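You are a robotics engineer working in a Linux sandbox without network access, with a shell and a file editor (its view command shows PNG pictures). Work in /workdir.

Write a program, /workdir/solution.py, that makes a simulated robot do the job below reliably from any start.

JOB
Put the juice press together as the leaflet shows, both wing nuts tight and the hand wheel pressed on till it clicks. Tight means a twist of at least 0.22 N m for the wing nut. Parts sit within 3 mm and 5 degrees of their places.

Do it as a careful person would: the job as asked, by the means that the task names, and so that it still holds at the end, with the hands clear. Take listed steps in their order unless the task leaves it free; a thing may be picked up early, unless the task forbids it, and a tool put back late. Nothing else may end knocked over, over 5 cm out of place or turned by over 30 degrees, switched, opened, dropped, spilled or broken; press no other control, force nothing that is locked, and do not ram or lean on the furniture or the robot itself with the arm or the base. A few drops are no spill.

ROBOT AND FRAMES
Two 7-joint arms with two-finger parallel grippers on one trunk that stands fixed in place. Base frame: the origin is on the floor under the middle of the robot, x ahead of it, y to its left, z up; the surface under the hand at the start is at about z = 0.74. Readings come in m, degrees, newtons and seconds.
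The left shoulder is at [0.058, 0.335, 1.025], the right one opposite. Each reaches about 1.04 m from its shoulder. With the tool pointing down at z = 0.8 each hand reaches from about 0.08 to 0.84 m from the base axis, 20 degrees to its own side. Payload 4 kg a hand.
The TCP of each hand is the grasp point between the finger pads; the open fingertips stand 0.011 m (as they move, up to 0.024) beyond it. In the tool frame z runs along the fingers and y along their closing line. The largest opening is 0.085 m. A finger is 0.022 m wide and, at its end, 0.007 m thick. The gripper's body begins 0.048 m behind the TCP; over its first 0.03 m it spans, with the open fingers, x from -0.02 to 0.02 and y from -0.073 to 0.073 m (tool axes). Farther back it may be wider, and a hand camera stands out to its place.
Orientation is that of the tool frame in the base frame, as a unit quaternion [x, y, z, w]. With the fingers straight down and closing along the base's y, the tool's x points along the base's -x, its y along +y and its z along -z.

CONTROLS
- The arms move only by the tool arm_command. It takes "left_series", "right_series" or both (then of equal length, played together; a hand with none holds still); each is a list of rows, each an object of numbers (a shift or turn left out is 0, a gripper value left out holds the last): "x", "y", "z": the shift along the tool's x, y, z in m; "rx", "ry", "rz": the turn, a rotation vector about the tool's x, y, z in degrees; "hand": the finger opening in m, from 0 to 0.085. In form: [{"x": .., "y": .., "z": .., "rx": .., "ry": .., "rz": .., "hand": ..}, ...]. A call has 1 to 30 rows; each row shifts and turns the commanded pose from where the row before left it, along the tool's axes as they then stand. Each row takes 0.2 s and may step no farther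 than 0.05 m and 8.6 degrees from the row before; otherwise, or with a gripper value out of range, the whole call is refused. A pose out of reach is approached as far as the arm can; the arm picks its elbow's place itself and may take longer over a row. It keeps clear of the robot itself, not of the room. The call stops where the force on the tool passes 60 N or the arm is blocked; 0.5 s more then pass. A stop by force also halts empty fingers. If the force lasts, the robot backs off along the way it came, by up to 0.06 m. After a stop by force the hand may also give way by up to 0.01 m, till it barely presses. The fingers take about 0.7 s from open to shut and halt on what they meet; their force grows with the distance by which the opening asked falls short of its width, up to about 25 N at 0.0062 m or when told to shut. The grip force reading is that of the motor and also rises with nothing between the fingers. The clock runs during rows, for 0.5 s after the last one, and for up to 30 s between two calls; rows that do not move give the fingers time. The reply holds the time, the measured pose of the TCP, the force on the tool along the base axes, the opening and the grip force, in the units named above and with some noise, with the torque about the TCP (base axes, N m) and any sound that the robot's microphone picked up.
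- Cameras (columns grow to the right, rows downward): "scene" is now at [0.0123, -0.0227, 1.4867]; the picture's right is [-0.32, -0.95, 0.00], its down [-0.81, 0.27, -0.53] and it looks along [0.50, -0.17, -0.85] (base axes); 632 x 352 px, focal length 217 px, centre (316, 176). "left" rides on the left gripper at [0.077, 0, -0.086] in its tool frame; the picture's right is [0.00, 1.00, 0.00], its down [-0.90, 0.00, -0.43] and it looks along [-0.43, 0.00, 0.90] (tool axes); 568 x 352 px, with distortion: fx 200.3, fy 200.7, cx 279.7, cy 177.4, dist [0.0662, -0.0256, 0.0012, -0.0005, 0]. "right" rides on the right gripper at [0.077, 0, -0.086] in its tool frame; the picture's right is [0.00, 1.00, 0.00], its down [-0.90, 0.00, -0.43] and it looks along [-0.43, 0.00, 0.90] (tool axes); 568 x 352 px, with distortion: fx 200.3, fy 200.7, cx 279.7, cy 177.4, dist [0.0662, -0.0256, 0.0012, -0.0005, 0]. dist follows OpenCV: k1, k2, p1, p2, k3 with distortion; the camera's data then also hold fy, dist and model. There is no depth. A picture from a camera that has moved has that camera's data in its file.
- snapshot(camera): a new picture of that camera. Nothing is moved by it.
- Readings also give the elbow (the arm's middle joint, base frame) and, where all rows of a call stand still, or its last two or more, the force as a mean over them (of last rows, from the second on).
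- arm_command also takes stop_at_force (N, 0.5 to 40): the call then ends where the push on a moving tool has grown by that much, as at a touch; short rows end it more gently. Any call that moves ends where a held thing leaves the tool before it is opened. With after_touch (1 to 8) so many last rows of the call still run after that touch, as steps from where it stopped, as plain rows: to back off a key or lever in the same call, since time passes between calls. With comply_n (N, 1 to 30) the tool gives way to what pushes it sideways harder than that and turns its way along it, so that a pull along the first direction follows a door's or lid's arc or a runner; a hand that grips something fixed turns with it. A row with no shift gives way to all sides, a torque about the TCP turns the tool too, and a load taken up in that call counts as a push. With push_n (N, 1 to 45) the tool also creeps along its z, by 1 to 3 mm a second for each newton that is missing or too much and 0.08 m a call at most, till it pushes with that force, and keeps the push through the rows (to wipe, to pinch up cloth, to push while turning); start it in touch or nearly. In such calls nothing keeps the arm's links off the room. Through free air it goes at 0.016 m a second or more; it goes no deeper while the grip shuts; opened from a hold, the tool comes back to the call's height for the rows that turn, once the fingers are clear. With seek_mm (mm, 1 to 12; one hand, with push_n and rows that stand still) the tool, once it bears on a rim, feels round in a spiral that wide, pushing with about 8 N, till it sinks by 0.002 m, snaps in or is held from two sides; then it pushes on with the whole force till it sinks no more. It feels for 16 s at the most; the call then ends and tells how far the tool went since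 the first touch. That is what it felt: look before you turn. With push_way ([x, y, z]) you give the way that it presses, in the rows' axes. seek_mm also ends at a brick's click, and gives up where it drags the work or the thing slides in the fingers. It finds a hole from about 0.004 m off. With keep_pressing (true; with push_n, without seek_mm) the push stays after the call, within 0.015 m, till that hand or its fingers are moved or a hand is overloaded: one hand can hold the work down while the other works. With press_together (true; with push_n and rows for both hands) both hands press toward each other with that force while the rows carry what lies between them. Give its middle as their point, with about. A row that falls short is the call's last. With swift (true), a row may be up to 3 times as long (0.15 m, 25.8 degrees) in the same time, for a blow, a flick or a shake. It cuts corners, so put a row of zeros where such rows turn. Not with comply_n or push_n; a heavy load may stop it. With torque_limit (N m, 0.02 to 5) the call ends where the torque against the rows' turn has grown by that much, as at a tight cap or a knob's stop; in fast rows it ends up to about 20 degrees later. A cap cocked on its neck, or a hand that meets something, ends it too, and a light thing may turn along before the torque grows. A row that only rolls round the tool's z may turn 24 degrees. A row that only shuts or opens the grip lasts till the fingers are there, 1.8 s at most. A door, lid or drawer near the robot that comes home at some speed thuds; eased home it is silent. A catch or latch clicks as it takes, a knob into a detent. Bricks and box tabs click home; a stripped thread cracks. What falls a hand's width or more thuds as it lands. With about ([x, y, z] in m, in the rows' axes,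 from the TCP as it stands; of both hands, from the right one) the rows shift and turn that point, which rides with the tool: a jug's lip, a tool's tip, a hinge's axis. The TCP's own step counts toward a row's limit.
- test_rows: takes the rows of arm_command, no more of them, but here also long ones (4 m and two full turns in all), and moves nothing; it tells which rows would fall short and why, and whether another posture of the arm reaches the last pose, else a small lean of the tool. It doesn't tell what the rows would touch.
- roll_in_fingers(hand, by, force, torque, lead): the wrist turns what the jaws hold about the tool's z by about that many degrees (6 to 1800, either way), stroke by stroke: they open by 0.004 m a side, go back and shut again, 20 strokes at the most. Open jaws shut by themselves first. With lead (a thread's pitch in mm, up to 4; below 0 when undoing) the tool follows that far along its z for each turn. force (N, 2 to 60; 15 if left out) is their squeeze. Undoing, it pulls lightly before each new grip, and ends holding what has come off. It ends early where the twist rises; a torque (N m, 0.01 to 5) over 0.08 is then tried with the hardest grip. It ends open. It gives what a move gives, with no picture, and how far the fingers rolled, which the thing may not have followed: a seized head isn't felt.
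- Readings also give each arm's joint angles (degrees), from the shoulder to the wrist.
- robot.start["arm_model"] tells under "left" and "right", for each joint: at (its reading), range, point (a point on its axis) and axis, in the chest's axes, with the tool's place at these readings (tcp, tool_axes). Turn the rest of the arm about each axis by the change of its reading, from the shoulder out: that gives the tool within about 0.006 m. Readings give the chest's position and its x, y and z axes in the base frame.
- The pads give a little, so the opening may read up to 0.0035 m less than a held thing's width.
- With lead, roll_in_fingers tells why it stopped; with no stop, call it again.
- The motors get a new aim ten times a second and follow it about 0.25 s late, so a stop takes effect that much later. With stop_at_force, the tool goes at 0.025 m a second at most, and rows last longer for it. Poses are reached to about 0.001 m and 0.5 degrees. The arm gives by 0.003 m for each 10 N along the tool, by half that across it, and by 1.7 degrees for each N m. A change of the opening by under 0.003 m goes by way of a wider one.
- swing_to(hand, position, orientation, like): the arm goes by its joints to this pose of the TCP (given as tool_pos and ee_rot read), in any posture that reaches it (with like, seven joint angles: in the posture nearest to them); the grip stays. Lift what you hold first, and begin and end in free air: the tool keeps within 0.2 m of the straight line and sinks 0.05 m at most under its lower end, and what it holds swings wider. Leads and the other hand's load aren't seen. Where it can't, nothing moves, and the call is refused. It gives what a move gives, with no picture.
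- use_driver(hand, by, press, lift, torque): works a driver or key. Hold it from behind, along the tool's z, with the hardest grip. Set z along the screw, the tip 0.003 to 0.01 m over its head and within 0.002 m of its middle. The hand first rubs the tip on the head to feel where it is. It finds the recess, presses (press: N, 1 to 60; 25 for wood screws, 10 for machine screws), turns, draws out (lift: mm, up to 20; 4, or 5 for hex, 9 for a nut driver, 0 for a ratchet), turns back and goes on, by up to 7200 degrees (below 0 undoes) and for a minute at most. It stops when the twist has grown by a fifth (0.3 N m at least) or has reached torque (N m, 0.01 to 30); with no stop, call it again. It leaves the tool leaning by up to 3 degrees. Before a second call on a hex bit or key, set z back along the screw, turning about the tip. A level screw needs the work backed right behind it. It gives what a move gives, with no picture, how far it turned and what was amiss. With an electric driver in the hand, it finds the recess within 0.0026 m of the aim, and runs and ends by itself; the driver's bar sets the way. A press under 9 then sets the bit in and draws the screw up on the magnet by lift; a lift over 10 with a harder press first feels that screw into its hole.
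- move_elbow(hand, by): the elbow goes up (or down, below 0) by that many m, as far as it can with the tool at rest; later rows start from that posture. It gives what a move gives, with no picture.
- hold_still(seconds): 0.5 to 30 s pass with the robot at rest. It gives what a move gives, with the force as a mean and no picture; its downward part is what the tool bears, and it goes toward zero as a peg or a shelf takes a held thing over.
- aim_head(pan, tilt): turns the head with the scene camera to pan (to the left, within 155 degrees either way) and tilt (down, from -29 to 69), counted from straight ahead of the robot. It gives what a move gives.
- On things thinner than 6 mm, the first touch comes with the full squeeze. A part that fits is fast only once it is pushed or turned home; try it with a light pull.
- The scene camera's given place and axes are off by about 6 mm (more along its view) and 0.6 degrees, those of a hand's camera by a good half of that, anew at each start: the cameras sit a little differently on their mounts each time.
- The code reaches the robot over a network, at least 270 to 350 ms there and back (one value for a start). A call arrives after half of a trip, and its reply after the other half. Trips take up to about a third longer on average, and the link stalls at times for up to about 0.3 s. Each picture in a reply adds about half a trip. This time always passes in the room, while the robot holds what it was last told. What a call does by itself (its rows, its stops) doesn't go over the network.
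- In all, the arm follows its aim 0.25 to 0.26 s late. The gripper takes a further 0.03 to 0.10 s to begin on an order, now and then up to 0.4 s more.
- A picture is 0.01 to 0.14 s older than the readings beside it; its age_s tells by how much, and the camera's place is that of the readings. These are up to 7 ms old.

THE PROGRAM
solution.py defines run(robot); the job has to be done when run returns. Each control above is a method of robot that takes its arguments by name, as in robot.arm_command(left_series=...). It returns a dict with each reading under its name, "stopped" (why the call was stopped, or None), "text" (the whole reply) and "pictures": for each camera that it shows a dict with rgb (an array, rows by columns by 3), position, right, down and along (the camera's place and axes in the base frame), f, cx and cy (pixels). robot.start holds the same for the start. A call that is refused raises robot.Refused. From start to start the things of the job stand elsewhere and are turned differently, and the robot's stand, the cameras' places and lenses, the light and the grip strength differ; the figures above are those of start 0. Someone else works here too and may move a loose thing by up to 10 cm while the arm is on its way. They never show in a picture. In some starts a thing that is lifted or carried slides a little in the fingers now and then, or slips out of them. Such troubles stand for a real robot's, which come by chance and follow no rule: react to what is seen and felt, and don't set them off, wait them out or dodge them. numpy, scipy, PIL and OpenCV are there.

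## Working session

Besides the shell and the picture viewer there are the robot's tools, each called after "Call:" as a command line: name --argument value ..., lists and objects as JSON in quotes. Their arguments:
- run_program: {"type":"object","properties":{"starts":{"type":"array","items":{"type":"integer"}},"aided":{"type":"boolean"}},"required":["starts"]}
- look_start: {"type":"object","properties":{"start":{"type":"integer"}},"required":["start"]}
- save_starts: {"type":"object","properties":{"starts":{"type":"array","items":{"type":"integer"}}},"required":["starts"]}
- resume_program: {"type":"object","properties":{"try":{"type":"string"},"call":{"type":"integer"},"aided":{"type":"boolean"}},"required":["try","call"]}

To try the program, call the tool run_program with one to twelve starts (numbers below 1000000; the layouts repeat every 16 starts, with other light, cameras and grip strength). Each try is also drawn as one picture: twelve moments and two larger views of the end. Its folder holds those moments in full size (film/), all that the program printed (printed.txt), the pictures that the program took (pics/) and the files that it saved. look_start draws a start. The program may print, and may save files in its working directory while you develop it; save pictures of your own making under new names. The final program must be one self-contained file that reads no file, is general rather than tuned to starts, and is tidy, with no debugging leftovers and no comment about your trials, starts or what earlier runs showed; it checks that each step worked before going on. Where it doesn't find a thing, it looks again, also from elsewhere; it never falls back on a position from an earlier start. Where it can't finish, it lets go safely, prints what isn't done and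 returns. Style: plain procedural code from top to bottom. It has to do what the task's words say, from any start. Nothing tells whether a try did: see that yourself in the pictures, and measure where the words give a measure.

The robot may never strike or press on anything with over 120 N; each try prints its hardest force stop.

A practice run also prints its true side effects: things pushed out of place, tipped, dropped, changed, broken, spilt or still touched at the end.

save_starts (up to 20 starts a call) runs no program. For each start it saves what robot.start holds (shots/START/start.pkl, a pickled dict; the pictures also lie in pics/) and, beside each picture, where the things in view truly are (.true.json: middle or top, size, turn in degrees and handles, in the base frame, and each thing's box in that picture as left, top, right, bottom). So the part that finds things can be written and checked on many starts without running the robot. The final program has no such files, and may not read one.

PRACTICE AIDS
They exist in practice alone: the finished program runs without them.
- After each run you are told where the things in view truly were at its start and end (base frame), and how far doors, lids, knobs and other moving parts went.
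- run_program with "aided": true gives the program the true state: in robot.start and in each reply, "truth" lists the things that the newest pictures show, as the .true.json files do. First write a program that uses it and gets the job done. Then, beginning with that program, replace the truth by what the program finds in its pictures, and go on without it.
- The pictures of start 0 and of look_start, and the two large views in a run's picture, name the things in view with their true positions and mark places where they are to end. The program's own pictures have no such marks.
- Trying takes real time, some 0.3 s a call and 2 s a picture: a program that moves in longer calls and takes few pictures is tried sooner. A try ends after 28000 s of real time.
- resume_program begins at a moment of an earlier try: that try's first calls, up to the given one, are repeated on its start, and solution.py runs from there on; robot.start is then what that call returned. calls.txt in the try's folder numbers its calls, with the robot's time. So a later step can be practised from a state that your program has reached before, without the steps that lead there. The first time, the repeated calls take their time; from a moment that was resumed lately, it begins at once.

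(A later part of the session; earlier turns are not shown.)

```bash
cd /workdir; cat dev/f2.py dev/drop.py dev/e6.py dev/known_stub.py dev/mk.sh dev/ds.sh; ls; ls dev; ls tries | tail -30
```

```text
# offline look_for test: python dev/f2.py run statecall kind x y [n pictures]
exec(open('/workdir/dev/lab.py').read())
def runpics(run):
    fs=[f for f in sorted(glob.glob(f'runs/{run}/pics/*.png')) if 'scene' not in f and '/000_' not in f]
    ns=[int(m) for m in re.findall(r'\[(\d+)\] pic',open(f'runs/{run}/log.txt').read())]
    return fs,ns
def state(run,call):
    vars(now).update(pickle.load(open(f'runs/{run}/state_{call}.pkl','rb')))
    for t in now.things:
        k=getattr(t,'step',getattr(t,'fitted',0)); t.step=STEPS[k-1] if k else None; t.just_seen=getattr(t,'just_seen',False)
if __name__=='__main__':
  for run,call,idx,pt in (('018_start25',148,(0.4891,0.2462),(0.4004,0.3994)),('018_start17',325,(0.6019,-0.0067),(0.5003,0.1504)),('018_start20',239,None,(0.4502,-0.0514))):
    fs,ns=runpics(run); print(run,len(fs),len(ns)); state(run,call)
    P=[loadpic(f) for f,n in zip(fs,ns) if n>call][:4]
    th=[t for t in now.things if t.kind=='stave' and (tip_of(t.place) if idx is None else np.linalg.norm(t.place[:2]-idx)<0.002)][0]
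    if not P: continue
    t0=time.time(); s,p=find_fallen('stave',P,others_than(th),np.array(pt),0.25,[th.place]); print(s,p,time.time()-t0)

_drop=[None]
_fl=follow
def follow(hand,path,opening=None,**o):
    import sys
    if _drop[0] is None or opening!=0 or sys._getframe(1).f_locals.get('way') is None: return _fl(hand,path,opening,**o)
    f=_drop[0]; _drop[0]=None
    path=np.array(path); k=int(f*(len(path)-1))
    position,frame=now.aim[hand]; rows=[]
    for pose,nf in zip(path[:k+4],axes(path[:k+4])):
        st=np.r_[frame.T@(pose[:3]-position),Rotation.from_matrix(frame.T@nf).as_rotvec(degrees=True)]
        st=st/max(1,np.linalg.norm(st[:3])/.0495,np.linalg.norm(st[3:])/8.5)
        rows.append(dict(zip(ROW,st))); position,frame=pose[:3],nf
    rows[k]['hand']=min(width(hand)+0.008,0.085)
    if len(rows)>30: play(hand,rows[:-8]); rows=rows[-8:]
    play(hand,rows); set_fingers(hand,0)
    log('   # dropped at row',k,'of',len(path),path[k])
    return False

CAP=620
_lf2=look_for
def look_for(thing,point,likely):
    try: _lf2(thing,point,likely)
    finally:
        T=now.robot.last_truth; T=T.get('things',T) if isinstance(T,dict) else T
        for t in T:
            if t['name'].endswith(thing.kind[-4:]) and all(np.linalg.norm(middle_of(o.kind,o.place)-t['centre'])>0.004 for o in others_than(thing)):
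                log('   # TRUE',t['centre'],t.get('size'),t.get('yaw'),'err',((middle_of(thing.kind,thing.place)-t['centre'])*1000).round(1))
def _run(robot):
    k=known(robot); rng=np.random.default_rng(k+SEED); clear_base()
    fit_part(STEPS[0])
    STEPS.pop(1)
    calm=rng.integers(0,7); n=0
    try:
        while steps_due()[0].kind=='stave' and now.reply['time']<TMAX:
            _drop[0]=rng.uniform(0,1) if n>=calm else None; n+=1
            fit_part(steps_due()[0])
    except (Trouble,now.robot.Refused) as e: print('TROUBLE',e)
    withdraw()
SEED,TMAX=300,1150

def known(robot):
    import base64,zlib
    S={k:pickle.loads(v) for k,v in pickle.loads(zlib.decompress(base64.b64decode('eJzdvQk8Vdv/Pn4yZmowNppCqAiVIbxxGoSEkoyRSOaxokiJiCQUaRJSSaZMRZahhChTlPGc4xhCGg0N6n8OdX/3+7n35sg59/V/Xa9XLXvvs9/P2nsv+zzPet5rLX+Gc5gKzMSPb7S4NkZDgw2D8Wc4J8/2x84wJk+7/c77PKLNSb8zenq72nhEh83dvt/J1dFG18rJxsPVytomOipawiCa/GkGh/3Oe6PDGPZYedhEhzG6OpKPhvE6ezm5ekvttnZxt5Fy8nL03G/l7m7lHR3GvtvdxtrF2cPT3cvakxQljHHik9FhzM57Jz8SFa2NCYzGztoTfTLagFTHWdoMgdF2c8IY95LrQj6FzlYhOiR48ih92CzlaF1dXa3vpJ+J/7QxntF7QrCCSQui85sWdoD6rU+8Wrdr0WOCZtILMVeUthnvw53WC9Gkj4Ux2e739LTZGx3itceOcfKK7GaHMTvaWNk62nhG27HacdjNI9fHjvPPtVlEim9jKnQ8oK8b0pjNecXZX6KJ+6d2QO3P8e0E/m9gBncra4dfRnWXUXqhYIQHZp2V7S+UI+GD65ltK/3MfxmV0cPT6oDNL8PuV3yQdaexC1YmXLMdyLyNfoZNeVe/dc+8vr8La7fmVwFZEhO8vyp1wXrs9iY6+aiZB0xhD1bTvkaA3geXBOuGI2DGAbUOODHHMRPgxO7yUIOzKTMPONBp8LTPCQ9sq69iO7bnzjxg6BaFc/KNONix2lSdazeaeUDjhcqLlVrwoMf6qD5ZLXfmD+XTcSFCsBoe5nFzpnTZp8w8YNwg063mZByMi60x/3AzYuYBlXYOuohx4GBZS8EFXEDUzO9h7tFEp/6eDkh6bahp8uL2zAOOGjh/OXm3HRaN9gjtGaWo2YQx2Lm4uP7yD9rr1cfnL3ob4CsE78H7/nj7kH5+9Z5gdXW38fAQtLOx2vvL2PRhrWOhYnhom//qXFJKO5pz78EBngjdX76D2Pa6W+13FiS9/j1//SZq/PRVSYjYACEMV7I2rbgPFFXczsp5r+BBOxsbx1/Gnh8ZNdtPqR6a97DekbhHQO9efOQXXaX2y4rPPkj6shN09vr1y37xyTGb7rImeMo+dmOX0Qk0pvHu4fF7238V2e7erwLuSru5/5kyAeiadoR1repFb4icJvQPtvy6qqRvTdJNtnH/ZVUPJc+r0dTrgAAN1e6Vj+v++QbbhNG7kC47jNF9/z47Uklvtd9pAqn+r8HpJ4MvYD4dVNoc0gG6tRue5uyIRzeViLb5s95OBv3rWdr0QRPnaX7evW6vT0AvpHkerau4T4ADIn3yn948h3xYWu//GQcRzdkFa96/QoZOAas1rz2DtDSGIRm2Vni5VGckYYkcFDLJF9zFvEZknCAS23C0sSU9sH+sZmSfDfeTVQ3w/ZlVUSEGB2/xkV26r95NWc31kpdlD+YPwLYnPPSLPnVCTr21ca2HHkodKB/nJW0vLIrbcSh/AMVX3t03S3Irwl3Ui/QNMUSDW2bNvpAsA0rZaUu+fX/zo5peYYxOLl7Onv90U2dP1lZNv65B5zu/JpLhkFeKiNCGYX3Gq3FntVHwxTN3UfBzdFXSYNFpu2y0y8Q74dub+8i9nYfjSpICms83lMdwWmECzY7wz/HDs28dNmrZiB67fnBYq6KKdg1kM8VVu8GQ6orSaMlcQK2uVwZ9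imBQPDtNyzUZ+dXSZ53tVoB2va0n11goTNw1rzCGfe423r9qH3wkYrbm/xEzu8V/R8vYMW58WMzNBVjMYjHsP1WcFM2eaRYGQ/q42qdlWAxuORaDUcVO1oPR02qPo83fPHx2bbqgn+dZJrn6QuDAfDQifgRGxM2KmhNdIZ//kaqEmQtwpz1WHRG/pEou0zZbqZL3k0sJszNFtra2qmdKDZFAoAPp+D5EPo9ckuOUDWsiclwVVr7Je85ix2S3wk7CSypam01Da5JJw3+PSatZn/FzW9AB5/eOPe2Y/QRB8dqQXV6BQC0mbZ7OIC5wpwdGuHarpwvX//gumzdDJm3aeiB9tiwOvlu2r5p1Nx8uLPtSE7p050yZ9PNMvfCbSnjwH5BP/rLEHf0M+9v8IK2i4rQnFg81dtXcFmsTYMYBgzrVTqvp4CGwV/rZKqO7Mw9oMZIfxm6Ih4S4T1GpUQ9mHlCeQybshTkecMlWqTx9ZTMPOFfkVmiSLR5c/cvnGDJVzjzgVtGQ5Jef20GtbbPSWOPemT/lbwbe193YO8C7b4gxbUXizGuY7r8/iYW/A0yXlzw2rKfCU7ZMM068Jt0Bh1pOhTXOKZp5wPltWxIU1TugelPKzVuiD2cesJRF6VqdAemSBeeyvcJS9JQpYNLxrEm++FeN4IA7ov/+XCtVmTR/V4DK4nECVJ8XeqKr0YrmrvPWyZLYRR0mvdfUOf7dwZeAffBJQG5WCWUVp5BJL/xovkAz5QWk7pX0Gcd1oevlnzexDIlTgUnfOr62PXRWC6TcPbt1kP4ajKSdyuhV0/99Jr32XZ2cf1QbbFu8SLF2SQvaeMtqWc2oARWY9DeDjQaPmBsgTcFp3c2d26jLpAtPmTjNvd8GZ6Pt2k98vA5dwTlj3JipmXR0yqYNLc+JcMgqvctrQw88Viv4usOmAVoXLcs8vYII/HMy+Xd86UGhmwfv7uiohxdhz1wU5raCgQU/3E/SRczD74+Vfh+klEkPx3/hS1jbAI8lu5eto8NB6l39hQ2DUzPpJBeJ43wFAwAaFfnjbzrhWLpVc/I9HSi8dnXgO2nbslz2IOk4Kuzysbc0U0f8j9epFimpwbVy/l5eq63Qecu8Z/pM2u7IbEORbYuQlXuM7Z0MRXSe7mh3xk17wPFVLFNgykModW1V78Z6iHWVrVW1jUKXAjMfHw+RQe/oteZqfNCAqZi0Jr4y7MNqE1SV9DFqq7M+khXumd1/UxzsFZMWjvqWgqpYUejhZcXgeEXkIktHDbCXHbzitFsGTmz66neBHouoy6QdSUwaQ2LSGYsoYdIYDCsW48OGxVyZOxWT5vgTk7YjM16BwNtFZAbM2pxYQGbQBvkdqoe5nckMUJXMmMklmUGT93OnbVYtG745UcrJ3f2DUZudOa6qiTeZYNTkclD/ENRUr5xg1Pn8jH9h1Bz/4b7pkO988u0qBCDGuohujqxFW8vM+zorzlGNUeNdnlXute6Hcra7IoZFTRR9NUzNqJW0mT474ggQN1xxbcv1G+Ay+vKIydEZM+rvbS/0Md+7ILcxMjo//Db6Gfa3ecKI4Yolc0kB3za/0TTfFjbzgK+f+vYsJQU8UrcWx/U0DmYckLi5NmMlKWBhl8KF4bcZMw/YUix8eD0p4KLte5VspQpmHrBO0WujFimgMv6x00BO6cwDJprFpJ0pwcP9C6c9Fp2mwlOOe/7q0BVSQMxgy0OiJhWecoSuMvYOKeCBzWrCenVUeMonH4dzFJICKh0ruPXwHRWesp8avrmKFDD2bY/WWmkqPGWve3IJL0kBP0uzjBjkUvSUKWDUDNZvHHdU4WB9m4+EpXEnVRn1mw2pmSrPeiAKt/b8yMluJLDgu4efDJUYdclo6ppCQit4a79Q93qaR9W+6YM3q95rn22GolyhqK9aBPRiu3dtgP9mKjDqsUajga6yXmhRSUsznH8bzcu7XelK/KVl+GtGnV2gsbJapw+WCfUv1z/WgkYicbdKPqlTgVEfCGl1X57fDI8ES8LrY+/+c8v4HUb9+NDtb5gaHKx7uKV1HXEhUhyKntP0/c2UVHXhZc5qgdBeMNw78PDrLQIYDISetJrdBEcGrt517sMBezLHRZ1vr5CHc4yx9uVnIJtxpPPF0lbYlVTFlF21HILWerbt+koxo87PunFvy8oGyBoqykv51glYe5thi6GpGTXOVMDpUvoAbAtqXt/KhoNraVadCod2oZYzI+FtpO0nrommV9IH0KjngRfHszmALUHLIyJ7B5ojeJ0uUlQLHZexvDk+bUZt/qzMV0LfFn2TrX3SwWcEqhlnnOSeHAbLFL3PY6CAykZi87/dqEMVRddxWYnFyIPfne/oTlUwG7weusZ11ZR90ymbi/vjqi2BNYB142CMHsz+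lmliscAMjqcxhJ8qr0Zrx57zHxIqgfrbXdmz2R+g5wKqLzcfUEW6eVofY7xXUbdvungfNxbnyovFyQlRwqj9ryzF+ocuxgq6CU2rb7o50R9UWGOKSOwWSGxYlcysyX3RZmdKVd1UqibYM7m0tU2e6KMmsW7VfP7AInIZd8EYkfcLBDqgw9xzgFySz3dTsUfkuGmbrxX9L5Om+w8z6awFs1SucnfAkM84e/TBh0iZe+tYEoF6fdOV5zH18/yJ4NQXLJL05TGVsjy4L+RKZGV0Qu3Z0MfhxEdg3cAha25mOFMmnTC3n4k7Bwd77OqMv5/O/CPsb/ODhdJCkUue4SC6RCBXrKxg5gEjdHctFX2FA2sOeZblX0tnHpDZ+czNVfR4+KJokXeft2LmAf1Ol8utW4qHaNtAG12ZmpkHHE4dL1KVx8P5LU0s70TrZh5Q9YXb8573bdAj+HzkwOesmQdcyYcbGBVrBz6fZduvSD+YecBFO3XpWEzbIelVfvOerLKZB5x9rnDBojPtoMKLCxyppsJTHmmQlF5R1g5NGsxrTvVS4SkTOS9sVB5th3x5vndzjlH0lClg0uXZJ8sCixqhe47TTfSwnqpM2mpDjigrCw4e+ai+CVndgtrrj5y6n/vrflOKmbRBf9hnL+t6KNq4PLDgVDVVmfSqRpPb5s7PQYSw9MllYSLaHb8ooUvdiApMOsmYs7LGsBUKNuLkQmsTkDrRyHtpu9nvM2n7S82MNtFNYJi5JapUBYcc3+DT9iRbUoFJB5TaRMUL4KDki4f7YE4MdZl0Y0lcHs/mNmgV3NqzmuU+uKWGttpR0DftbzL/irhQFxj13Bu4x9EHmzy0CzIb68CKft+j2dXdILTv0gfiom7k9ryw6btRI+SlL2rR4mgFS7pztYuUV6NPd3ZHrqM8y0NbiIdTXL4BQn3vCuaSmHSMn1eRYf/UTLq5WuLQUO4AHHVP73MknbeUy0k0zEYLPddJLHAmbd9l4DpAOo6CJcSLH1argtB8qavB21XRrMOiyWHBWsglLYD3+7SZtMXa55sTyy1h/oPC2szv+xDfFTm7hMqDaKmW+1rc5QdQw48LeMhxDFL7HxXLzq1Fhpd7VuA85FH0+/CylG2KUzLpUVPRu0+e2SIn3+ZNJ6xMoELk9JuYz25gNiSW5ZcXgpbXdd9WbylBdz2DDmw0LoX2XQVGYw7ywEpkfeZnpkjlLA+MFNaydhXWf1iWor5pVgwW4/BVAzM6a1pMmtyHLBA4MJHdcaZ0eCK7Y1B/TFUT76NKLif7nod/9kkX/eyTJvdVCwRqo5rqMNWaah0kYSYN5LKm2hHI+8lxSef/hUkzakhOMmmB/x6T3n62TkJ6EwGUT6o8fJ5Ui9Is7AW2x1+iGpN+tXhwWeWVV7DV+nL9QFvpjzfWTJk0oct4rDWvGzDKUQVFLRHoKekllNi1Y6ZMWvlY16emQz2wI/D0Ba2bRX+E/W1+EGAn4Xnpcg9Ijao9sjucPfOAT7a5DFmV9sCc+j48x+WkmQfklM+xW97bA4Kur7eH16vNPKAx/xfCIFsvhNtucfHmTYIZB4xnVDfPWt0LzurvQvkVsmceUKTUPYoRiODcef+V7/XCmV+yw618jifWRNDUd+a5dChr5gGzIr6djAgmgkYQ9rhnTPzMA346uIFu5x0imGWkynpz+s38HqrvPnVkcT0RTLKGnnIuuTnzgMGbakdwI0TY0Vu2fkApl5KAFDDp95c5F65/2QK1o/u3b/jQQVUm/dVxtDKotQsy6SJ01T/ikXCYzgefMFPqMOmKJp5Du7xxcF7l1RulsAiqMun88fXHB2TbwFGemX5tWTe6tPqjes8hBSowaXPNlvWZhi3Q/YJLjoulBgnM0s6y8uX/fSZ9uf6OvU5YJ8xVsHDJ6G9ChbtXYfnLbajApCPEajdayrbAAT2hwTTLMuoy6fB23+GxkC440uNxQcf+FqKUSVtKLrQllL+CmuPXvw3ptsMxT2Ej2fkvYOTOhgVHglvAc0sHU4j7IDLCPzlc3V0BV4Kb5C8uaAWcQUTegeQtqDP2bOPZcYr7pEPXv4WLQg3wuOzqWcVZOOjYP7918eupmXSj/kjO5qwByAlc2KzBjIO8l+mBr822wF0DyV1Y0jbuagW/ZtYAemfXk3MhVRgd7P7MxX0ZC7E2N3cnFqmB2pwC4+kz6cxerKzyKWs44x4VWfXYAAVo8mCB2Rh6i9lTLr5sR3pxfbXX2R7Dcb+4gqDHJbDz3rWUK3XqKGdkI5fuRu4pmXTjyO64bGFjuJXeaHQv3gjMn1y133XbEW2b93F7zHghelR0SzXOLg0KzrPl99jXocOd5Re5W9XBJnzA9rUCN5WZdDArFtPPhrVcv4AiJl00poHBvCH9+6YxBZNm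+ROT1kzbfAwM8q8UkfuQ/9wn/bMPmlzifRqLyH3TJFY90edMLsnZG+TsDvL5ZIb9v4x5loYcxwRjFuf4/zFjZvodxrz6kCzL4JfLOJj3WXSPp24hituwKj+hP+CPEYaY//n5vww6jMXey8Nzt4eNjfN06DTTZCNdfU3Jbe5ioz7IFiGaya5J/str6+/ASa8xO0FKGfZPoPTI9cUOmkRIw4uW7T9dBqNVPidiRkzUpgn0C9L9E8nh6+PVh3f0gIRO412GI5l/IP385qcMyW7trzBOqLx4wPi2G0ZXuHYpri+gCcZlvz6tiNBu6GIMCpH3LaUJRi4aa160vBuqhrcL1Zs9pgnGMwyLzfVSImR1C91zVK6mCUaf+sL30hZEqO4/eJM+vJYmGAe6zMNvyBJhTp7L89VfbtAE44yI82LZp11gWLA9rqYwhyYYN238bhbu7wKRi28q6Y4gmmCUJIev3czYBd4PHn29ePkhTTBaeq+U1sUTwPJOVPQ630qaYHwQT99mpkwAzctWK+vMnv4mxi+ExU+gT9fNk6+/fQlFW0jl/TrEEN2WOs8OB9N8PU6lNX7CeWVtTT3lT4SXC6UzjEc7UNNijFH3xo3TfRtPKT9+4i2P/ZKob/0CxEVmfbNkeQiW25+aCsVV/fI77u8ubwpF8hNO5qPF+m1vX0CSwH2NnOFOZKvIdulEnP50L+/XIuUnmD2GY/58EpineLDa9eBUZFGqW70t33KaYHb3f4XRaHggjOl+C2TO5Q1849yFOkVt9KKdposxhZT5CZb/fY+2SEw73D0X+sFfoB72Bt/5fPDenGJKwP5X3TDZWu13JPEU8z8JnYZ/VhBCGt2KYEwA+kG5HRj5Ang83+GdBAVC56226z0Gph7Y+tSka+QpETaxBh/KOt8IJ5jOhuJbCBDqxWVxclsfGmc1cqiIqwPXipDDVbytYBO2bl3psBSkyqawf6dc6DS0Kz8Xkm+A3rEWOW06HNSxshu3U2AZWLbNN07KHoCNygd1pOhx8IXDlsNqmyKo/9hmuf01gHQchdTdcnkqthjCBCaPq/ZNbnvI8Dz/P0Jnr4vXnkmh07AZKi+Qf+Lsuv/49f9Iob+57T+ligwq+HhY3hYClBfmKnPtBL2vEgwtm7whQojlNmdaLvqKgRht13D0bGdmfuy8JzDvu472TUUNWGq1UiGRZ/XkdXf/c/zeRRyPOuzcQSAgZEyy2h6dOJx5y/CqLzp+ft8LZdbbqFJ/tbpgeBmi/7B/xWq/OrT0dt7HLFkNxDKsc16FcfVfEt7/oQVRJoUsv8/DYgTZscXp3Nh/qjhZCrH9kEJqwxoYS3osZgH3VKbC3AkpNHneIbKUibtwocgg349sCkxIoXx+RtI+b5IkYgY5ue0kqTMbRsTbVN1UWMkpNxMl2Uwg73dTOaVK/hy5JCe2k/ebndFAZ0q9gFxq4n1I56hPSCg5ObkJ6USSV/9POq20kyRLJwaNdPYJ6ZTEPvnn+h+STtxtvuEyGwgwMJzj2DRShUxszJiS5ZJ/+a35O+bDzzfjWYK8qQHuFYyn+G3FhFb9UEuCU72GpymVnnae9mu2JYBphrqy+plcsBB13BJwfte0UCjQSZx3WM8c/9QFEfaNxjU+B9FPmCm4zdRdsD8BqttPL+iv7AKFjzaPX2+/BlQHCJozP0E/rgvwSvSX455kUR9AHaJX3LPvguTD23eqvi6kPsAXF74cwfVdsK6jjtntZBn1AXLi41SD2bog9ps3USO2gvoAvfzHisRK8TDoVqrOoRlB/VZ0bRuDZngkHsTP+iUeU42l/hWY+p+sG96Dh3nd0sIbZDKoD8CbyWpqLoeHRlH/1l6D+9QHqMWfJj6kx8NWObuqjUql1Ac4xTnfeWUjDjK2z7vBp/34dwAo0EC1s+rXDAYSoJ8+jXE8mohO2Hx+uIZ7/lS887cEkIP04Q0t+URoX+71Lfbdc3TjI57vtp75tN6xFKsfJ0ODtz4LWgA9PlR+L+AJsPPcLj9StmJaYJRKn0AH1prVt1ohdYhNX6+4CzGDC7bdUGxaWJTpHhELa74T9i2g8/JTmXRoPTrKHb4zK1hnOkh/b9b8BIjkFSvzi+2Gxf65wppnc9EGo11ru2pVp3cpFCmeuvQDSaV+bVBp+c56X0ApisINNR6+vGZqJErkzi98HW5HniptaxyI5EfaaVkkUJwhlZt7+3CYTw/0vr/GKapChOWSsdefdTWCUP5zDXtDAswmbrnmXNmHRKpHsCtF6yBWMFPTmKkVculS7YX0tqPsG77bGmZRnCHVf+ntnE/SDcDy0Kvm+3gniOsx+A0MTC131vQWnbuaPwCSKq6ZwWOdcCjQ4PLw1V2oVKzCOJS03eiUEnYtfwB9XqbRK6/MDtV4xeo1xB2o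ICwKooW00O64pvjxv5c79f9P7hD/Xu78wvnZuqjpCPGpLqK7XLXzur8VSnoqo5byLBDs7ydJbe6vRI7XX25a7PsAHnieef5+JBNYBkZ6mkc10GrNI0ed+HtUJ66b+M/xl8QsjEw+tAA9Wto0vvz5buT2Zrd9YO5OMNKPdx1zKkEvlkmYKDZVooUdcRZN6wPh2PCI36Z5WHi0cGhslhGuiKrOjz/bEiwGM5/0jwf7TxUnyx3WH3JnHjcWM8aF9RcXmEruzJ6QO5PnqZEdH7LzQx6NQM6LIssS8jhe8miDnyV5vC7ZAUpyNZ9wfMgl+TzyuOD/dXxYNNgmHR/Mf8/xaVauqfZMxMHxl7XYu24Pkck5M+VQzvMUypYZOj6MB/R23xzqgdr+yuWRm09Oaphir+l2JU0tYzRavy269x4HrTYHpOgIpZB/iTN53kYjGjg+va9dLGarEKD6lI/eKotbfyBRsyc4I9J1n/MKAghw97kW9eXSBMNH3s21cSEBHN0ql8idLaYJBrbNzVtpNgEqX/DPYk57RBMM9mPux+NH8CCm5tndUlVFE4znoh6hTN14CLhRWZnW+4wmGOkRp1IcMDiojgjT2el2gyYYb+159yW2d4Ig37shg/c5NME4ns3n7XK/E16/rzEd56FNu+L5tiB0fUwnbDFZplYnS5t2dWPzosvMnp2QXHJI5Po22rQrpbOL0xv0OoFe4ulsb8ffbVcUqJ2tKRcqQkKaQe+LK0Zy7UuU9ixc+NR8xum+HikVPFKHyuHjOzx4GO9wMm/AoXil3cLWX6fsVPptx8clJTfjQWATRCoYOSQ7FMAJletzLhDEp315FMoefuGWMG7DFzD88IjsngE8mjMnxdexYkox8nuOzyG8xIj+hhbIUBUYz51bhPJtZZgUBxZT1fEpF5wde1/8JSR7Eq16n1UhIYZVQ0pm0/72pEz/nNKMdVzr3gmt67eXKKU3QuCZt29UB0T+Dccn4BPbxZ0mHWAh6hXUX50L8uG7QrdRMBUoot+jXbqNCJ+PuzAvb+0BI1Gp77qd9SAhO5bPkk2E6IzlGj42Pajg3U2LRRYNEHuE8D2btRVOSa1KXmlkiFbf4Bp/SvkgkWre40uiVzfA1nO+RgzfO8FCirBehgIJRHdpIFkxdwBUUyIY3EhfJY9MtB0y1x9U3vhjm23yOAp9bcL2dt555QVntuE42c8Wnter2RswJ1z5A5k30sDxCTTQDtkg6Aam5WsWXhXcCzHZxw/afvWCq6eK18nOSoC+mGbbnvJS1G5VZXy4vRRt3KDBofVFGLzeVNemz1NDUzk+vINpZbdt9kKS96VlyMcGlYe41HzYeBSWnGNU7HvdjA4mHBDQMbsNdl3Sa7JOEIBX5/riBSPC6J3ajYpXC9T+kvw2I8cHI86CLc5mxhazz6XE8Sk+So/FvMBgixdyTCWBWP/k+OiRpcyI+KUJx4c88SfZoUlyHVclyRtVckl2cjTxnyfKyWEiYaoSZtsQebgJuSRLpsPcuhOS6O+cHFaNvEknJ/W/5+Sw3L7AoKZMAGlhZZaY8io0xC6xIcg1lcIkuN93cs5LhfM3ijdQmvc2TQkkdVDHT28ZETieOQVd7LkGrYUWUeMPjant5Ehw738w8qEbBJz31UX330Y/YajW/7tHIky97lY3NH77oFnUcYb6ABdV0x/d3t0NDu0txg4jMUB1gMbt9VuCeLqBv51vcNFQOvUB5uwfrrF8QoSHotd4/N/eoz7AZr8FBuuPEcFX6qLJp48l1AfgcfVPsXnUBUOnK6SM6LOo/5B1AxOl1A53gdsdW/5KrnjqAwTHlWctkumCamZ+JvyYH/VvUUn6q3XDPQTYIz20e1b9DeoDfH7IXvDsEgF6dcO2eRByqA8g1yINKQYEWBIk9Ka7Ff0OAAXaRu/6x9FYuja44LlP+caBJhRR+RRTerFkqmy23xI2rgeejbOt7Abv2ebmbzY0oHlmJc/ag/Vo4+SsXCRTFS7XAsKOByMeGmeDZc6djHH/1qny2H5L0hgtesy4K7cDrrwu6XySS0CjxNXNj+bp0sDJ+W7xykLycQcMCdRoJfBcQtKVEudnRQpR0clZ4HNR9mgPuBc3J8WKEpBYRL8it+KU6Wu/oWQ23pJPigvCw7x4YjPXsWdgIo6WN/fK0NzJcdr4/eQ7OgKMyXRxJal7oh1r1Rt9KXBy0rZZRwxo9sFKtUqBc0fxwLbdq6DhWhNoFn9cLpvXCa/lnIwKqvrRQrOGxawxNXBjg6T9J5ZWyLiwZF7DEQn0yFL62lfKZUyU/Vt2eokGiGC/sofvWycsvPQk/iIF87A2pNJJGGcOwJn6Vw4ds3GgXNAh9FxEFynrt6M20rZ+eAudSeYA2l/He+9d3TZ0nkHDZZTeEK2S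dND2bFeArx+yBb7RwMkxWq7oUJJjAdvCXkuc4NSGs1fpVl2StgXZa1b9lwfKkC5T8NvNuiXoYPzV1I9zGsD+0tIFQfyasOLovpr8s3NhKieHWWXxq/k+UqhMvjFX7bI9ajJW1UladxJda910cnTfXZAy42XTbShFS1/OKXbflgLLjppL3NHURO8bvN4K7Z5L5ZladT5r+Mt80Si+zEqRk3P2owZmHgMWk8c5lYxh+ZOTo/nneaXOlHr9rZNzmFuqiOzkkB0d8nFySXZ08D47/ipffjg69BorJh0dwf+eo+O0cQPTt6UdUNEuptNTU4XeDc2t6HmQ8O84OizVFmEmYT3gy7O+NCrx6V8ml/qHd970HZ3Rru8drvpdsC56R+Qm4gVIx+xSNt1pSANHZ0QzOOPJShKb/rYKN/TwLvqJRM2e3i31Uormm4lwNy0mCAQTaYJx2fR5yZAVETB0VbID5/YCLTDeEg9r+R8hwvuht4Nfs67TBGODs3DD/BgidF0xido6J4cmGDGjFaaJmUTQKVfOWIJFNMEwql23R/UdHmSPcO77pJdFk2eeYtze/4yNAGdvWUbvUIinCcY3QoCHlRgBZp8LPyf2yJ8m90rfUfLrezUCcH9c3tkbd5MmGNeHa0+cMCWAp9ABduzxXJpgjPkd5OA9QAAXkVTuENPi38SgQPWkn97xPse1CXSgb+PocBNSVXj0mdliAUW96L8hfJZxnltQvogASYuXp36y7ECHWs+6Hj4/pfD5bUfH9/bBc7HB9XBlqxK3jU4RFPBtbFP5okErR+dT+pBnMbYR6npWbrs6twtd2pi94mWCOm0cndNmRu5L1ephgZBji10hDl22UXh89ul03bFfOzrzOYxCM0fxcOLwVd37b2ogYuUT7si3e2jj6ARzcX/D9LUByx6Vj2h1LVQF9Zb6PuehCGyGjo441+1NQ0J4SL+3MPYNXSRSKBqpjqRACm31vs55W7QPdilJ5rXk40GkQl5oT1ATaK0NlVzDjoO+xntvPif1I82OxQeFuZ9CjdGrV6d4WmHvFd2Xke+0UCbdtTHNbxSP4clt4mNxUmyA3T8cHdZP8fvuUjCGZ4NW4pKneQNwIoqLwfZLJ3gKW4rZbt8CsT+2PUYOV5COo84j5UFWgisgddXkcfXQye3C7ct30MLRedGFqZXsFEZSRsv5XaJdEIPKEP8Fw93o8kfnEcW9JfDaZW5elUgVymFj+3x6ZwvK1suvNAgQR3tuRPawqGlM6ehgVPfV7zRVgBIme2l3Ryc4OhrqdfmOKaDF7gqqSnVwIT483KanB4TouRzDix7BrADZ8iZbcWDrf2d8TEqDuo6O/5G5WIw/K1atg5OiMTyu9FjMfHYsZmzpVFJozp8cHVeyk0Mew/Nj0Qpl8gRhrM1dExOCkUtyohtJIimPiJuRpNAiRC7JEiifP3BCGpEnAiOX5EUuyFPuqrAehObE1ROSKcl1vIgsmUiSasIxIsX/i+PDpPFl0vF5+99zfNQ3uIubJONgqcaBMdbIWkRvdWh+joz/vyOZPnmIvjjL0weX365R/7a7jHaSqXbxJ4nmk12w/kPtMqd1d1D3leyY02umnXZBgWTaQjjZ1cDYDW5W/lu++5T9gURNKpVjapXT10GEsE9G85c8KaQJhuBzpZPjeUSQX51+RjE+iyYYobrcxpxnSfKyhn1JWn88TTBGHr+WXG5PBIXlYkp5uw4DLTCs1B9/XY8lQpTR+f7W4hs0wYARSSP3agIcnxse5hT6kCb3KsWFQeLkdQJkGHrEjA0U0QSD51X754t+BDAJq+LhLcmmCYb/nrzqDCMCsAZhxfetvE4TjIHWiCuPVhOg2EH1yoZGE5pgGBnau7awEGDb1d0dwkcTf7NdUSCZEt/ceeI8+AKuX9nxwd6iBcWX6Njyhi6jVRKcj+7oGXrrTtB/Z/zO+CgR6Zfyz79pNOX4zd+WTPN2COUadHaB4bg6+9oDTyDLWGL85aH101aEFEqmCHur68dvdsFHra9STq5NaNTnrM2mODnaSCbrE6dahQaaYAGfVaZ1Xwic1aqp2P9akaqSqbbz7R1r+QaIch/HXiJ0oy1OvMJyJVPmT/yeZBr9eJftA3M7mN63bpS/WgxP3r4zXLOc6d+QTIOK43XaJnjgWqbEg0d5KLWqaMVxCtYccS5tuvBt6BVoe3O4e15uA+aX7CEblV7APnQzSYX4EpYWrjgbcXUQ1fK3dG+xqABDp8Q6G/5W6IjJAJMUA+S5bLvzOsrXHCneycJ7Uq4B1k/k6OHgWYsTXxwFSXCSi57GkpPgoi9qL3DF4EDWaNSKuWkT4BSHFpKT4Bwuaakr5A6glQJRu59q6aPi88HCJS1cEOX38pVa+g5oSbho8A/u0Ywk09IMuVkR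/jZoFqO7efPKrYDeVClu1PIEEePBKLnNtehId6+b6ccX6LiXA9cp0UcQsvFWoXjrBuDfLI5T61ecUjLtPipfor5ZF1ysgx+PfneFBu9AEYm+g+ghXcKaA8/S0aixaO+FQ9eQb72PhPfrQgghuH0seL4Bcb05nMg08Ne5lGeWBKcggMUc4sdiFEQpkUyCCYux8YgTK+gx5bQHs/8kmSbGAdVUhxVNTndAXin7zMTK2ORkNwymeKIkrzJCTo4jl+TP/XSNyK7T/0ogZg2uSddo9n/PNdplLD/YxNcBEn6i+x59qULlWZ/3m88P+ndmfnuk9j7JgkCEVXcl7U3ePJqUQP40GAekacifcbWqA8rVNEWJEpnA9M3GJdZ1Jw0kEPRdOXHeHwdzjjATI9/Ho59I1KRGBr7N/SPHcKA3S9KCW+MI0ALDlnOevlEADqy/nv3CR3+TJhjeNzTz8k7gYKtZes6Iai5NMMKUjy1dEISDte1VuatVi2mCcbXuXsChkzjYwF7E2WP2iCYYBsyVu3SD2mBkVXMOczVt2tUhGSXRuSFtIOie+szpgC9t7pXp7XfPQtvgiFapRKIEbdrVo8AlRRHhbWAS8FhH2YA27Wog/fQp/bNtUPB25/GGzbRpV5wt33ZyRrdBlYBWR7Dt77YrCiRQlfzShd3sL+B7wlLirZAXqPPYW48P0sO0mvlN1Gpr6mIeAnA98KvXvNGFRGa3fdH5ip8uHMUSqNP/Fe4e53O49yns+PX2HPA7fWL4xnVhWrlGs9kqBgLE8NCjvOnGlict6BWX7vw22820kUAVc6oE288ToUrTFxNn+ggqd8tgufQ3UFUCvTjj2/iuDAdRa7ZeetyGQ8dvPD357AuNXCPO3KMspiubwJCTu5p11X20E5r3aJ1T/jck0DqFDswzyVaoyfiyrJ/3DPQuiHjQMT61BOo4uenq4CgR6kUu1ofy90DvwmjVwaMNELCl/q7ObCIsuLntU71AL7J/sKyEv7QewjxCrO7OaYU1yxqDB64boi8Lj4XgKF/IXOyuuthCxQbwX5LJe5UOB6+P7bSsoMA14lgUnXgtawCKNMtTbzKRzivgje3M40J0qC/lBmlbiKNUOz5rAPVnG9SUZO5AJ56s2hfYtgmZrB9R9NfWh3cuijSRQA2r9gn1vNEDq91p+rvWrkfn9sSyGGYfBv83hOr3QVloRcxFjsC98VBvK4zJ3nofZMGtlvUIFhlKCrUxVc+fUgJFiQXdXM/iCqH+uyt39u4F/HDE2jV6+ghka8d9ykMQq12I9sYjTxBxH67unmIqFK8SqIhKw8Lr/OBPF505qSuB1C7yYTGaPFh/dQFKJFC8NBsWI86MLWaeP5UEYvuTBNr1c+Y38rge8pLm3GknVf/XNSKPCSKXmvj7fyxtTnaNRsTNJpY2J5eBA24kSWT0jzO7zf4PJ9Rlm0rHD7F1wHEM9xre7ipEELR34Dxx7d9xh8zTGcQF7vRAUNMOe7asRkoHB01fGlXwaqg03SddZR3R5Jl0HuyXv5AUX04LaZSz4FBjWygOXAcfP5LqOoZ+IlGVXvLuVTodiIOGbUcSl8yKB1pgBHPrxascxcGerWuPHFfJogmGO6cy09AhHLx0T00+4FNIEwyzeeKOV9xxIFF91i7HtIwmGJvmcNfrOuKg26LGV9qngiYYjPPNmuZcboPVTcFSdMknaNKuXrCvSXCJaINyydjIZ/FXaHIdqbPZnWsD2kBy9dK54t2ZNME4ykBUlDnYBtcMoxWXCNOmXW3HFDJG2rfB6QeMssHStGlXYl+j6t6bt8EWPfXNdLq/264okEbGhzbdKAtvhNUsd5kUxHAo69CgCZ0LzRLqpD7Ji6yIIwCH4om42aw4FHvqi67o+A6auUP9D3Z4c31rhMGjhPsxN4pRvnDC/C8iorSSRpFLohY7C7fB2Dn649+Se9ACrlt8vOdW0UYa2epxB+7a3Q5vF/gX+x5rR7kLdgqKFdNRVRoFsBaFjjATofuAX69negbqzXo/t+by9LUeRdLorHAGV2Z4Myw9pxW1juMB8MuwX3ke+q8k1PlyCt18r9oKgqbvH4SnXIGUOMF+VQoS6ryDBwP2XCDCShXBd5khPZB2wrLbcXkDSPI27MbsI8I425Nnznk9yIa/8SWGtF9JouaeIG8raHwmWD8hmCNkxN4vTHlCXckPd+ii/fGbXzA4iDtyt+b0q6mlkUjjeFdi9gC4Cdo/WUWPg9pj1mIK2TrgrsxzkDwp9mqJor3kSbEf+Qt7vTu4HHFXekkF9m+EITqRrXvcsDC2xF6CFgl1NoLjLaofzJFrynq+xm9aUHZZytTvhRX0djG/eKlfCys2vjq9d/QgpAcJ656+Uwhvlg+b49fLgEts1+YvF7FTTordj95Z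ajFtR4239MQysrXQtV7p8eF7R0Df34m4aqAJDRzNmX16RQOqzuh42FOYDNZxbxiezJFB1fZZSicisdSdFBuDWYD1Z+bEqn3loUQa4WyZsPE8jFjLtbOnlVD3Y72fIrL7w9qc+IAscfA+japkyUMeW0SWROTyx0qb5AmvJ1bcJJc/V9z8s1TCYCwnpBJZapET7cgrbia5qky4SiqsfOh/JRO7Bv2kZBr77yXUfVVnf2q/pAO69RKimd9VIbiQMi7ZkvbvSKaFIrFqy+i7wbn+m2nH96YfkmnamRVTSyb6RaXdW8fbgM26dFOcUDaE5lWyl7pup4FkKliP8dhf3w7FY1KJYqIX0U8kalKprT7YeYbmHaD2JiUx8WEI0AKjMz/ojlpfB3z74Lis2zOFJhhuo5VaKz06gff8aJqech5NMBjWcfSRx6zyGS+x5btaTBMMbaWbpcc24GBZb6EnU/wjmmC4IrlNsW4vwV/9Zmdpz0matCu6bwe6Ar6+hCvbVjPycV+iyXWcU77v73KyBb5Ln+7oYsqkCcbyw+NLTTlbgVfn6ZeS2QU0wbh3T61g0+VW4Ms+ya4XWEqbdjUWsEtWvA2WaYgvhqDHv4lBgWSKXnMlUjK2AYR1vB3QkWZEpzm0yKh6dNoL7VAomYDPLWiLJg4U57UszmrEoeHbD639lk17RCjFkulW9YlZcrvrYWPmDqNddtVwQWqdwoUFKrSSTLqYWwzBTk2wNVl33qdCPFoXNusD/f3pGjwUSqa7N74p+K+qh7OCDmpp1wgo4GCJbZ7cdFfI+7VkMvvuci2gFg87iJueb19Tj65EdoW3NsrSRjJdU5E8OrewHpwPmo+sWYRQx17CQB2X1L8hmfyJfIHFZ15C4iEFMUZ8LPDf6NOUoiChTm1lzdEDn7rAWn1RrOvaXvjKXcbgdL4elhx5useHtRvWcT9R7mTuQdJ2O93jzjdAv0U/8T2mFWTONxdnLedBQiXRhbz0FE/H8F7kVVylfAP07OLLqyNJJpF56QN8FEzHEG/UGEMeg+RS3v3C5ksn7I37xljMoQZ9x4pOkMcgXZo8juI1nibphsoiQYOJEkJvTX5uTQJXCi0k06vYja9rThuACn2c+UsWPSQ5ukpBotQfHCU4Ze1WN6PXHaGEw0KP0DOLVyn7DCtB0RHXQMjSQLbJ60KWaEpM6Sbt+rzdbiXdBnDUaDW2aDVAnOtah3S/u6ET4ktMMzSr0a1t+IpzUWWQ82JlRJppFsIbSc9KTNeA4Wb8PjplCSq7SV0LsWrDvFgMRpiiMUi2C7EY9UXY4tLllE3HMHmeJlnKkP5i/nCTyG4RuSRLobgLC3+MQRou/OkimZ05PjHBtpycx8QE2+TzAwf0/yKF5mgsm5RCC/577tENLuZ9a0U7QKRt23PvD1XozXfcGUn20H8nsS4zMqWsq6YHVHBtzFox1T+k0DzqSyEHp7JVLgI4OMooztP8vgSCb8xP89tGiwm2xxJKA5gc8eBcoGN9PuP6H0jUpEiWmWz6fsZ4OLI5rzBkfg5NMCrQDv6RTXhQk6nYXKGFaIIh8/TygNMaPBw/7bifvvQhTTAutPXkdwvhwYZuOC2ho5ImGHQD0kHmc/GgedD3o/qXpzTBuNV5J2XW7g5o0dVqzriVSBMMn6+w8Z1iB8jOzx3hnZNNEwythfWdOO4OGPlcfsxwcxFNMBav2+tT+6YdzN87MGmp0aZdDRqMcBdXtYPavo/ar8xo064euASnp19vB+G2I2eDvX+3XVEghVjOrDjHXtcM2YEenIoHWpG/fKHtuvuzaOUeuSpeEPUT7IL89zWb+Ayb0dbDYbPlzWg3wXZO8fBhQfZm4OOVc78ikwAi2nv65posp5UUamm7euZRRCPMvqLmFnmYiMTUc26nJ/LTRgp9Efwcb/a+A25pJyKvJ4mImDxUaRdgQFUpZCo6L1wmkgCmDSoXg8PxyOr1FddFrzfRRgodOEw/V8ypEdaXbzwos7wcrb7nsKeQrY8iWT5DKZR3a5WxQFcb6K0rS7UOyqZ4SdVZdE7llW+74MnKcb9GpV5IuCVQVBhfD0I7/I8tZOkGVhnt69J0PchDTNbkW04DbImNXtLA3wqby32Ppa/GohvbSseWUj62qPzHBNut+duVdn3vhJglB7WYKRhbdFxwWbn1vQHwUGcPfTXcCS+f3wmSXLoYvH5sW2gsv0g6jhgUHaXsDRXRheKJ4yhDfGIbkBADTZZULeOfzSpWvR0cPh8tiHxmi0pdn9Y/uBsEY7XFVu7CpYjzpdvHJvdq9DAoHXkzN6LbihzyabbqSG3x04oWerEppdBK73vYDsxOdO7IMF1T1Q4QLlnd7mjjhPJb9Nx3CjQiOR7lGy4p5XAj+QtP8doaFJda2+wVqA6B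dKkKfMJiVB5bFC2KxdQLY4ulKBpb5C/Fg1XL5MPGTz0dA8efpJAdeboEsgs0KYmsHvx0jchuEDmxjjzp9s9Eu8nEuwkXqYhcTp5n9n8kEnkiboN8i4lEO3JJjv93rtHc//AYpPfHLjy/KtQByReq1xECH6Jiaeay/Rc9/x3XyNh45LPj3F7wcWzaP7Y/n3bTMGxxy27se4uHO3ndu9v8HoBPRpjluJ8FDaTS8bfrbjOeJ0KCW62a/JxbfyBRddh/p4eDZ18X3H/6hvHCuhyaYMDTjBVdSl2QsPegA2/PA5pg8D94PaB/mgAbfY/2VWqV0QTj623J1OJOPChpYi8GJzymCUZr3D5HaVk8SHEx627+/IQmGHmbZ6kkpBOgb3P/Uv0twTTBOL9OdXweHQGqH4RwbnO7QRMMT9HDD47uwMNTz+ohEbtsmmBs5873HUrGQR7rjh0JfLRpu9ZM/Yfvv+8EvdrXbWe6SmmCIUi0/hoT0wEbLmae0V3/u22XAqlU4/fQuvdsE8gkVcZfp29GgnU5uviCpbSSSiFDRVVRjN1QxRaZ49WMQ7ffslqVlFrRTCqJXF7hlNHwHI70LjgVqFsCDx54CTVbSdNKKt2fo8HM69oC/gulOB2cu9CQq5KqbPha2kilA9/5xYRwDVC2UPxUxqUUpPOGnfHS0HSnyfu1VMpOkAZ6s2bgzzEI/LwWj3riaviVsG+naypSJpXifbUPr85sgg5/3pj7WyrR6D3GrW9vT7mALTWkklPhMQnNtTiQmT/oleedDuHLmgjbKZBKwvxF6HlBN5xYIv66S7YbFjdwLXZVbIQvnOfWS8t2QeD3Cs3osV60U3Oxh/J4HWw9njggNb8Vlq72HDwxbIgWL8mW06F8DFL8NuKW+rUN0DvWIqdNh4PsqBL99xSMQbLY9SWVPA3DMbUbn8jTMOSsY329edm4au8qkQQX0vahc93i8rkDaL12jGE0vSmS4Y6I8VLSQvuV802ErxqB3yEWsX9YjnVGUulgg/n1o37WqI5jXcSBV4bAVfky6O4ud3js4R3EGNqOsvfGKjr0FELwF/Pm3aE1wDJc166jhUX7W14leJ7gnVIqZdvt79irp4tCY7Z79BBF0Ee+jJgOyX2Iw0FXIim1BXX4xlh//ZAMvdlZb3beuQnRVxdVaG7FQplzXJ+nBy91pZLlJy5sPA8PVvA8P0VSaTcTFnOFAYsZZ5/WGKTAgckxSOSZ5eTk5CYS7Ab1x1TJ0oe8BtHk+kSfJ6QSeT+5JEsk8v7JNYhcJ9YmIrtI5JIc729mqPOS+v8Al1qO/w=='))).items()}
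    T=robot.start['truth']; T=T.get('things',T) if isinstance(T,dict) else T
    c=np.array([t['centre'][:2] for t in T if t['name']=='drain plate'][0])
    k=min(S,key=lambda k:min(np.linalg.norm(t.place[:2]-c) for t in S[k]['things'] if t.kind=='drain plate'))
    vars(now).update(S[k]); now.robot,now.reply,now.out=robot,robot.start,None; now.aim,now.doubt={},{}
    now.failed=[]
    for t in now.things: t.place=np.r_[t.place,0,0][:6]; t.just_seen=False; t.step=None
    for hand in HANDS: swing(hand,PARK[hand])
    return k
#!/bin/bash
cd /workdir; cat src/*.py dev/hook_log.py dev/hook_main.py "$@" > solution.py; python -c "import ast;ast.parse(open('solution.py').read())"
#!/bin/bash
# ds.sh run : one line per event of a drop test
grep -h '^==\|dropped\|TRUE\|# found\|# plan\|TROUBLE\|^look_for\|left the tool' /workdir/runs/$1/log.txt | python3 -c "
import sys,re
for l in sys.stdin:
    n=lambda s:[float(x) for x in re.findall(r'-?\d+\.?\d*(?:e-?\d+)?',s)]
    if l.startswith('=='): print('\n'+l.split()[1],end=' ')
    elif 'dropped' in l: v=n(l); print(f'DROP{v[0]:.0f}/{v[1]:.0f}',end=' ')
    elif 'left the tool' in l: print('(lost)',end=' ')
    elif l.startswith('look_for'): print('L'+l.split('[')[1].split(']')[0],end='')
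    elif '# found' in l: v=n(l); print(f'(tip{(v[4]**2+v[5]**2)**.5:.0f} z{(v[3]-.74)*1000:.0f})',end=' ')
    elif 'TRUE' in l: v=n(l.split('err')[1]); c=n(l.split('TRUE')[1]); print(f'T[{c[0]:.3f},{c[1]:.3f},{c[2]:.3f}]e{sum(x*x for x in v)**.5:.0f}',end=' ')
    elif '# plan' in l: print('>'+re.search(r'(left|right) cost',l)[1][0]+('p' if 'span 0 ' in l else 'r' if 'to None' in l else 'd'),end=' ')
    else: print(l.strip(),end=' ')
print()
" | grep -v '^\[[0-9]*\] >.d $' | grep -v '^$'
clean_020.py
data
dev
pics
runs
shots
solution.py
src
src_021
src_before_fallen
start0
a1.py
a2.py
a3.py
a4.py
a5.py
a6.py
a7.py
b1.py
b2.py
b3.py
b4.py
b5.py
b6.py
b7.py
b8.py
c1.py
c2.py
calib.pkl
coarse.pkl
crop.py
d1.py
d2.py
d3.py
d4.py
d5.py
d6.py
d7.py
drop.py
ds.sh
e1.py
e2.py
e3.py
e4.py
e5.py
e6.py
ed.py
f1.py
f2.py
f3.py
f4.py
f5.py
f6.py
f7.py
g1.py
g2.py
g3.py
hook_log.py
hook_main.py
known.py
known_stub.py
lab.py
lg.sh
m1.py
m2.py
m3.py
mk.sh
mont.py
resume.py
s1.pkl
sheet.py
stats.py
stub.py
t_collect.py
util.py
world.pkl
world_old.pkl
xlib.py
ylib.pyls: cannot access 'tries': No such file or directory
```

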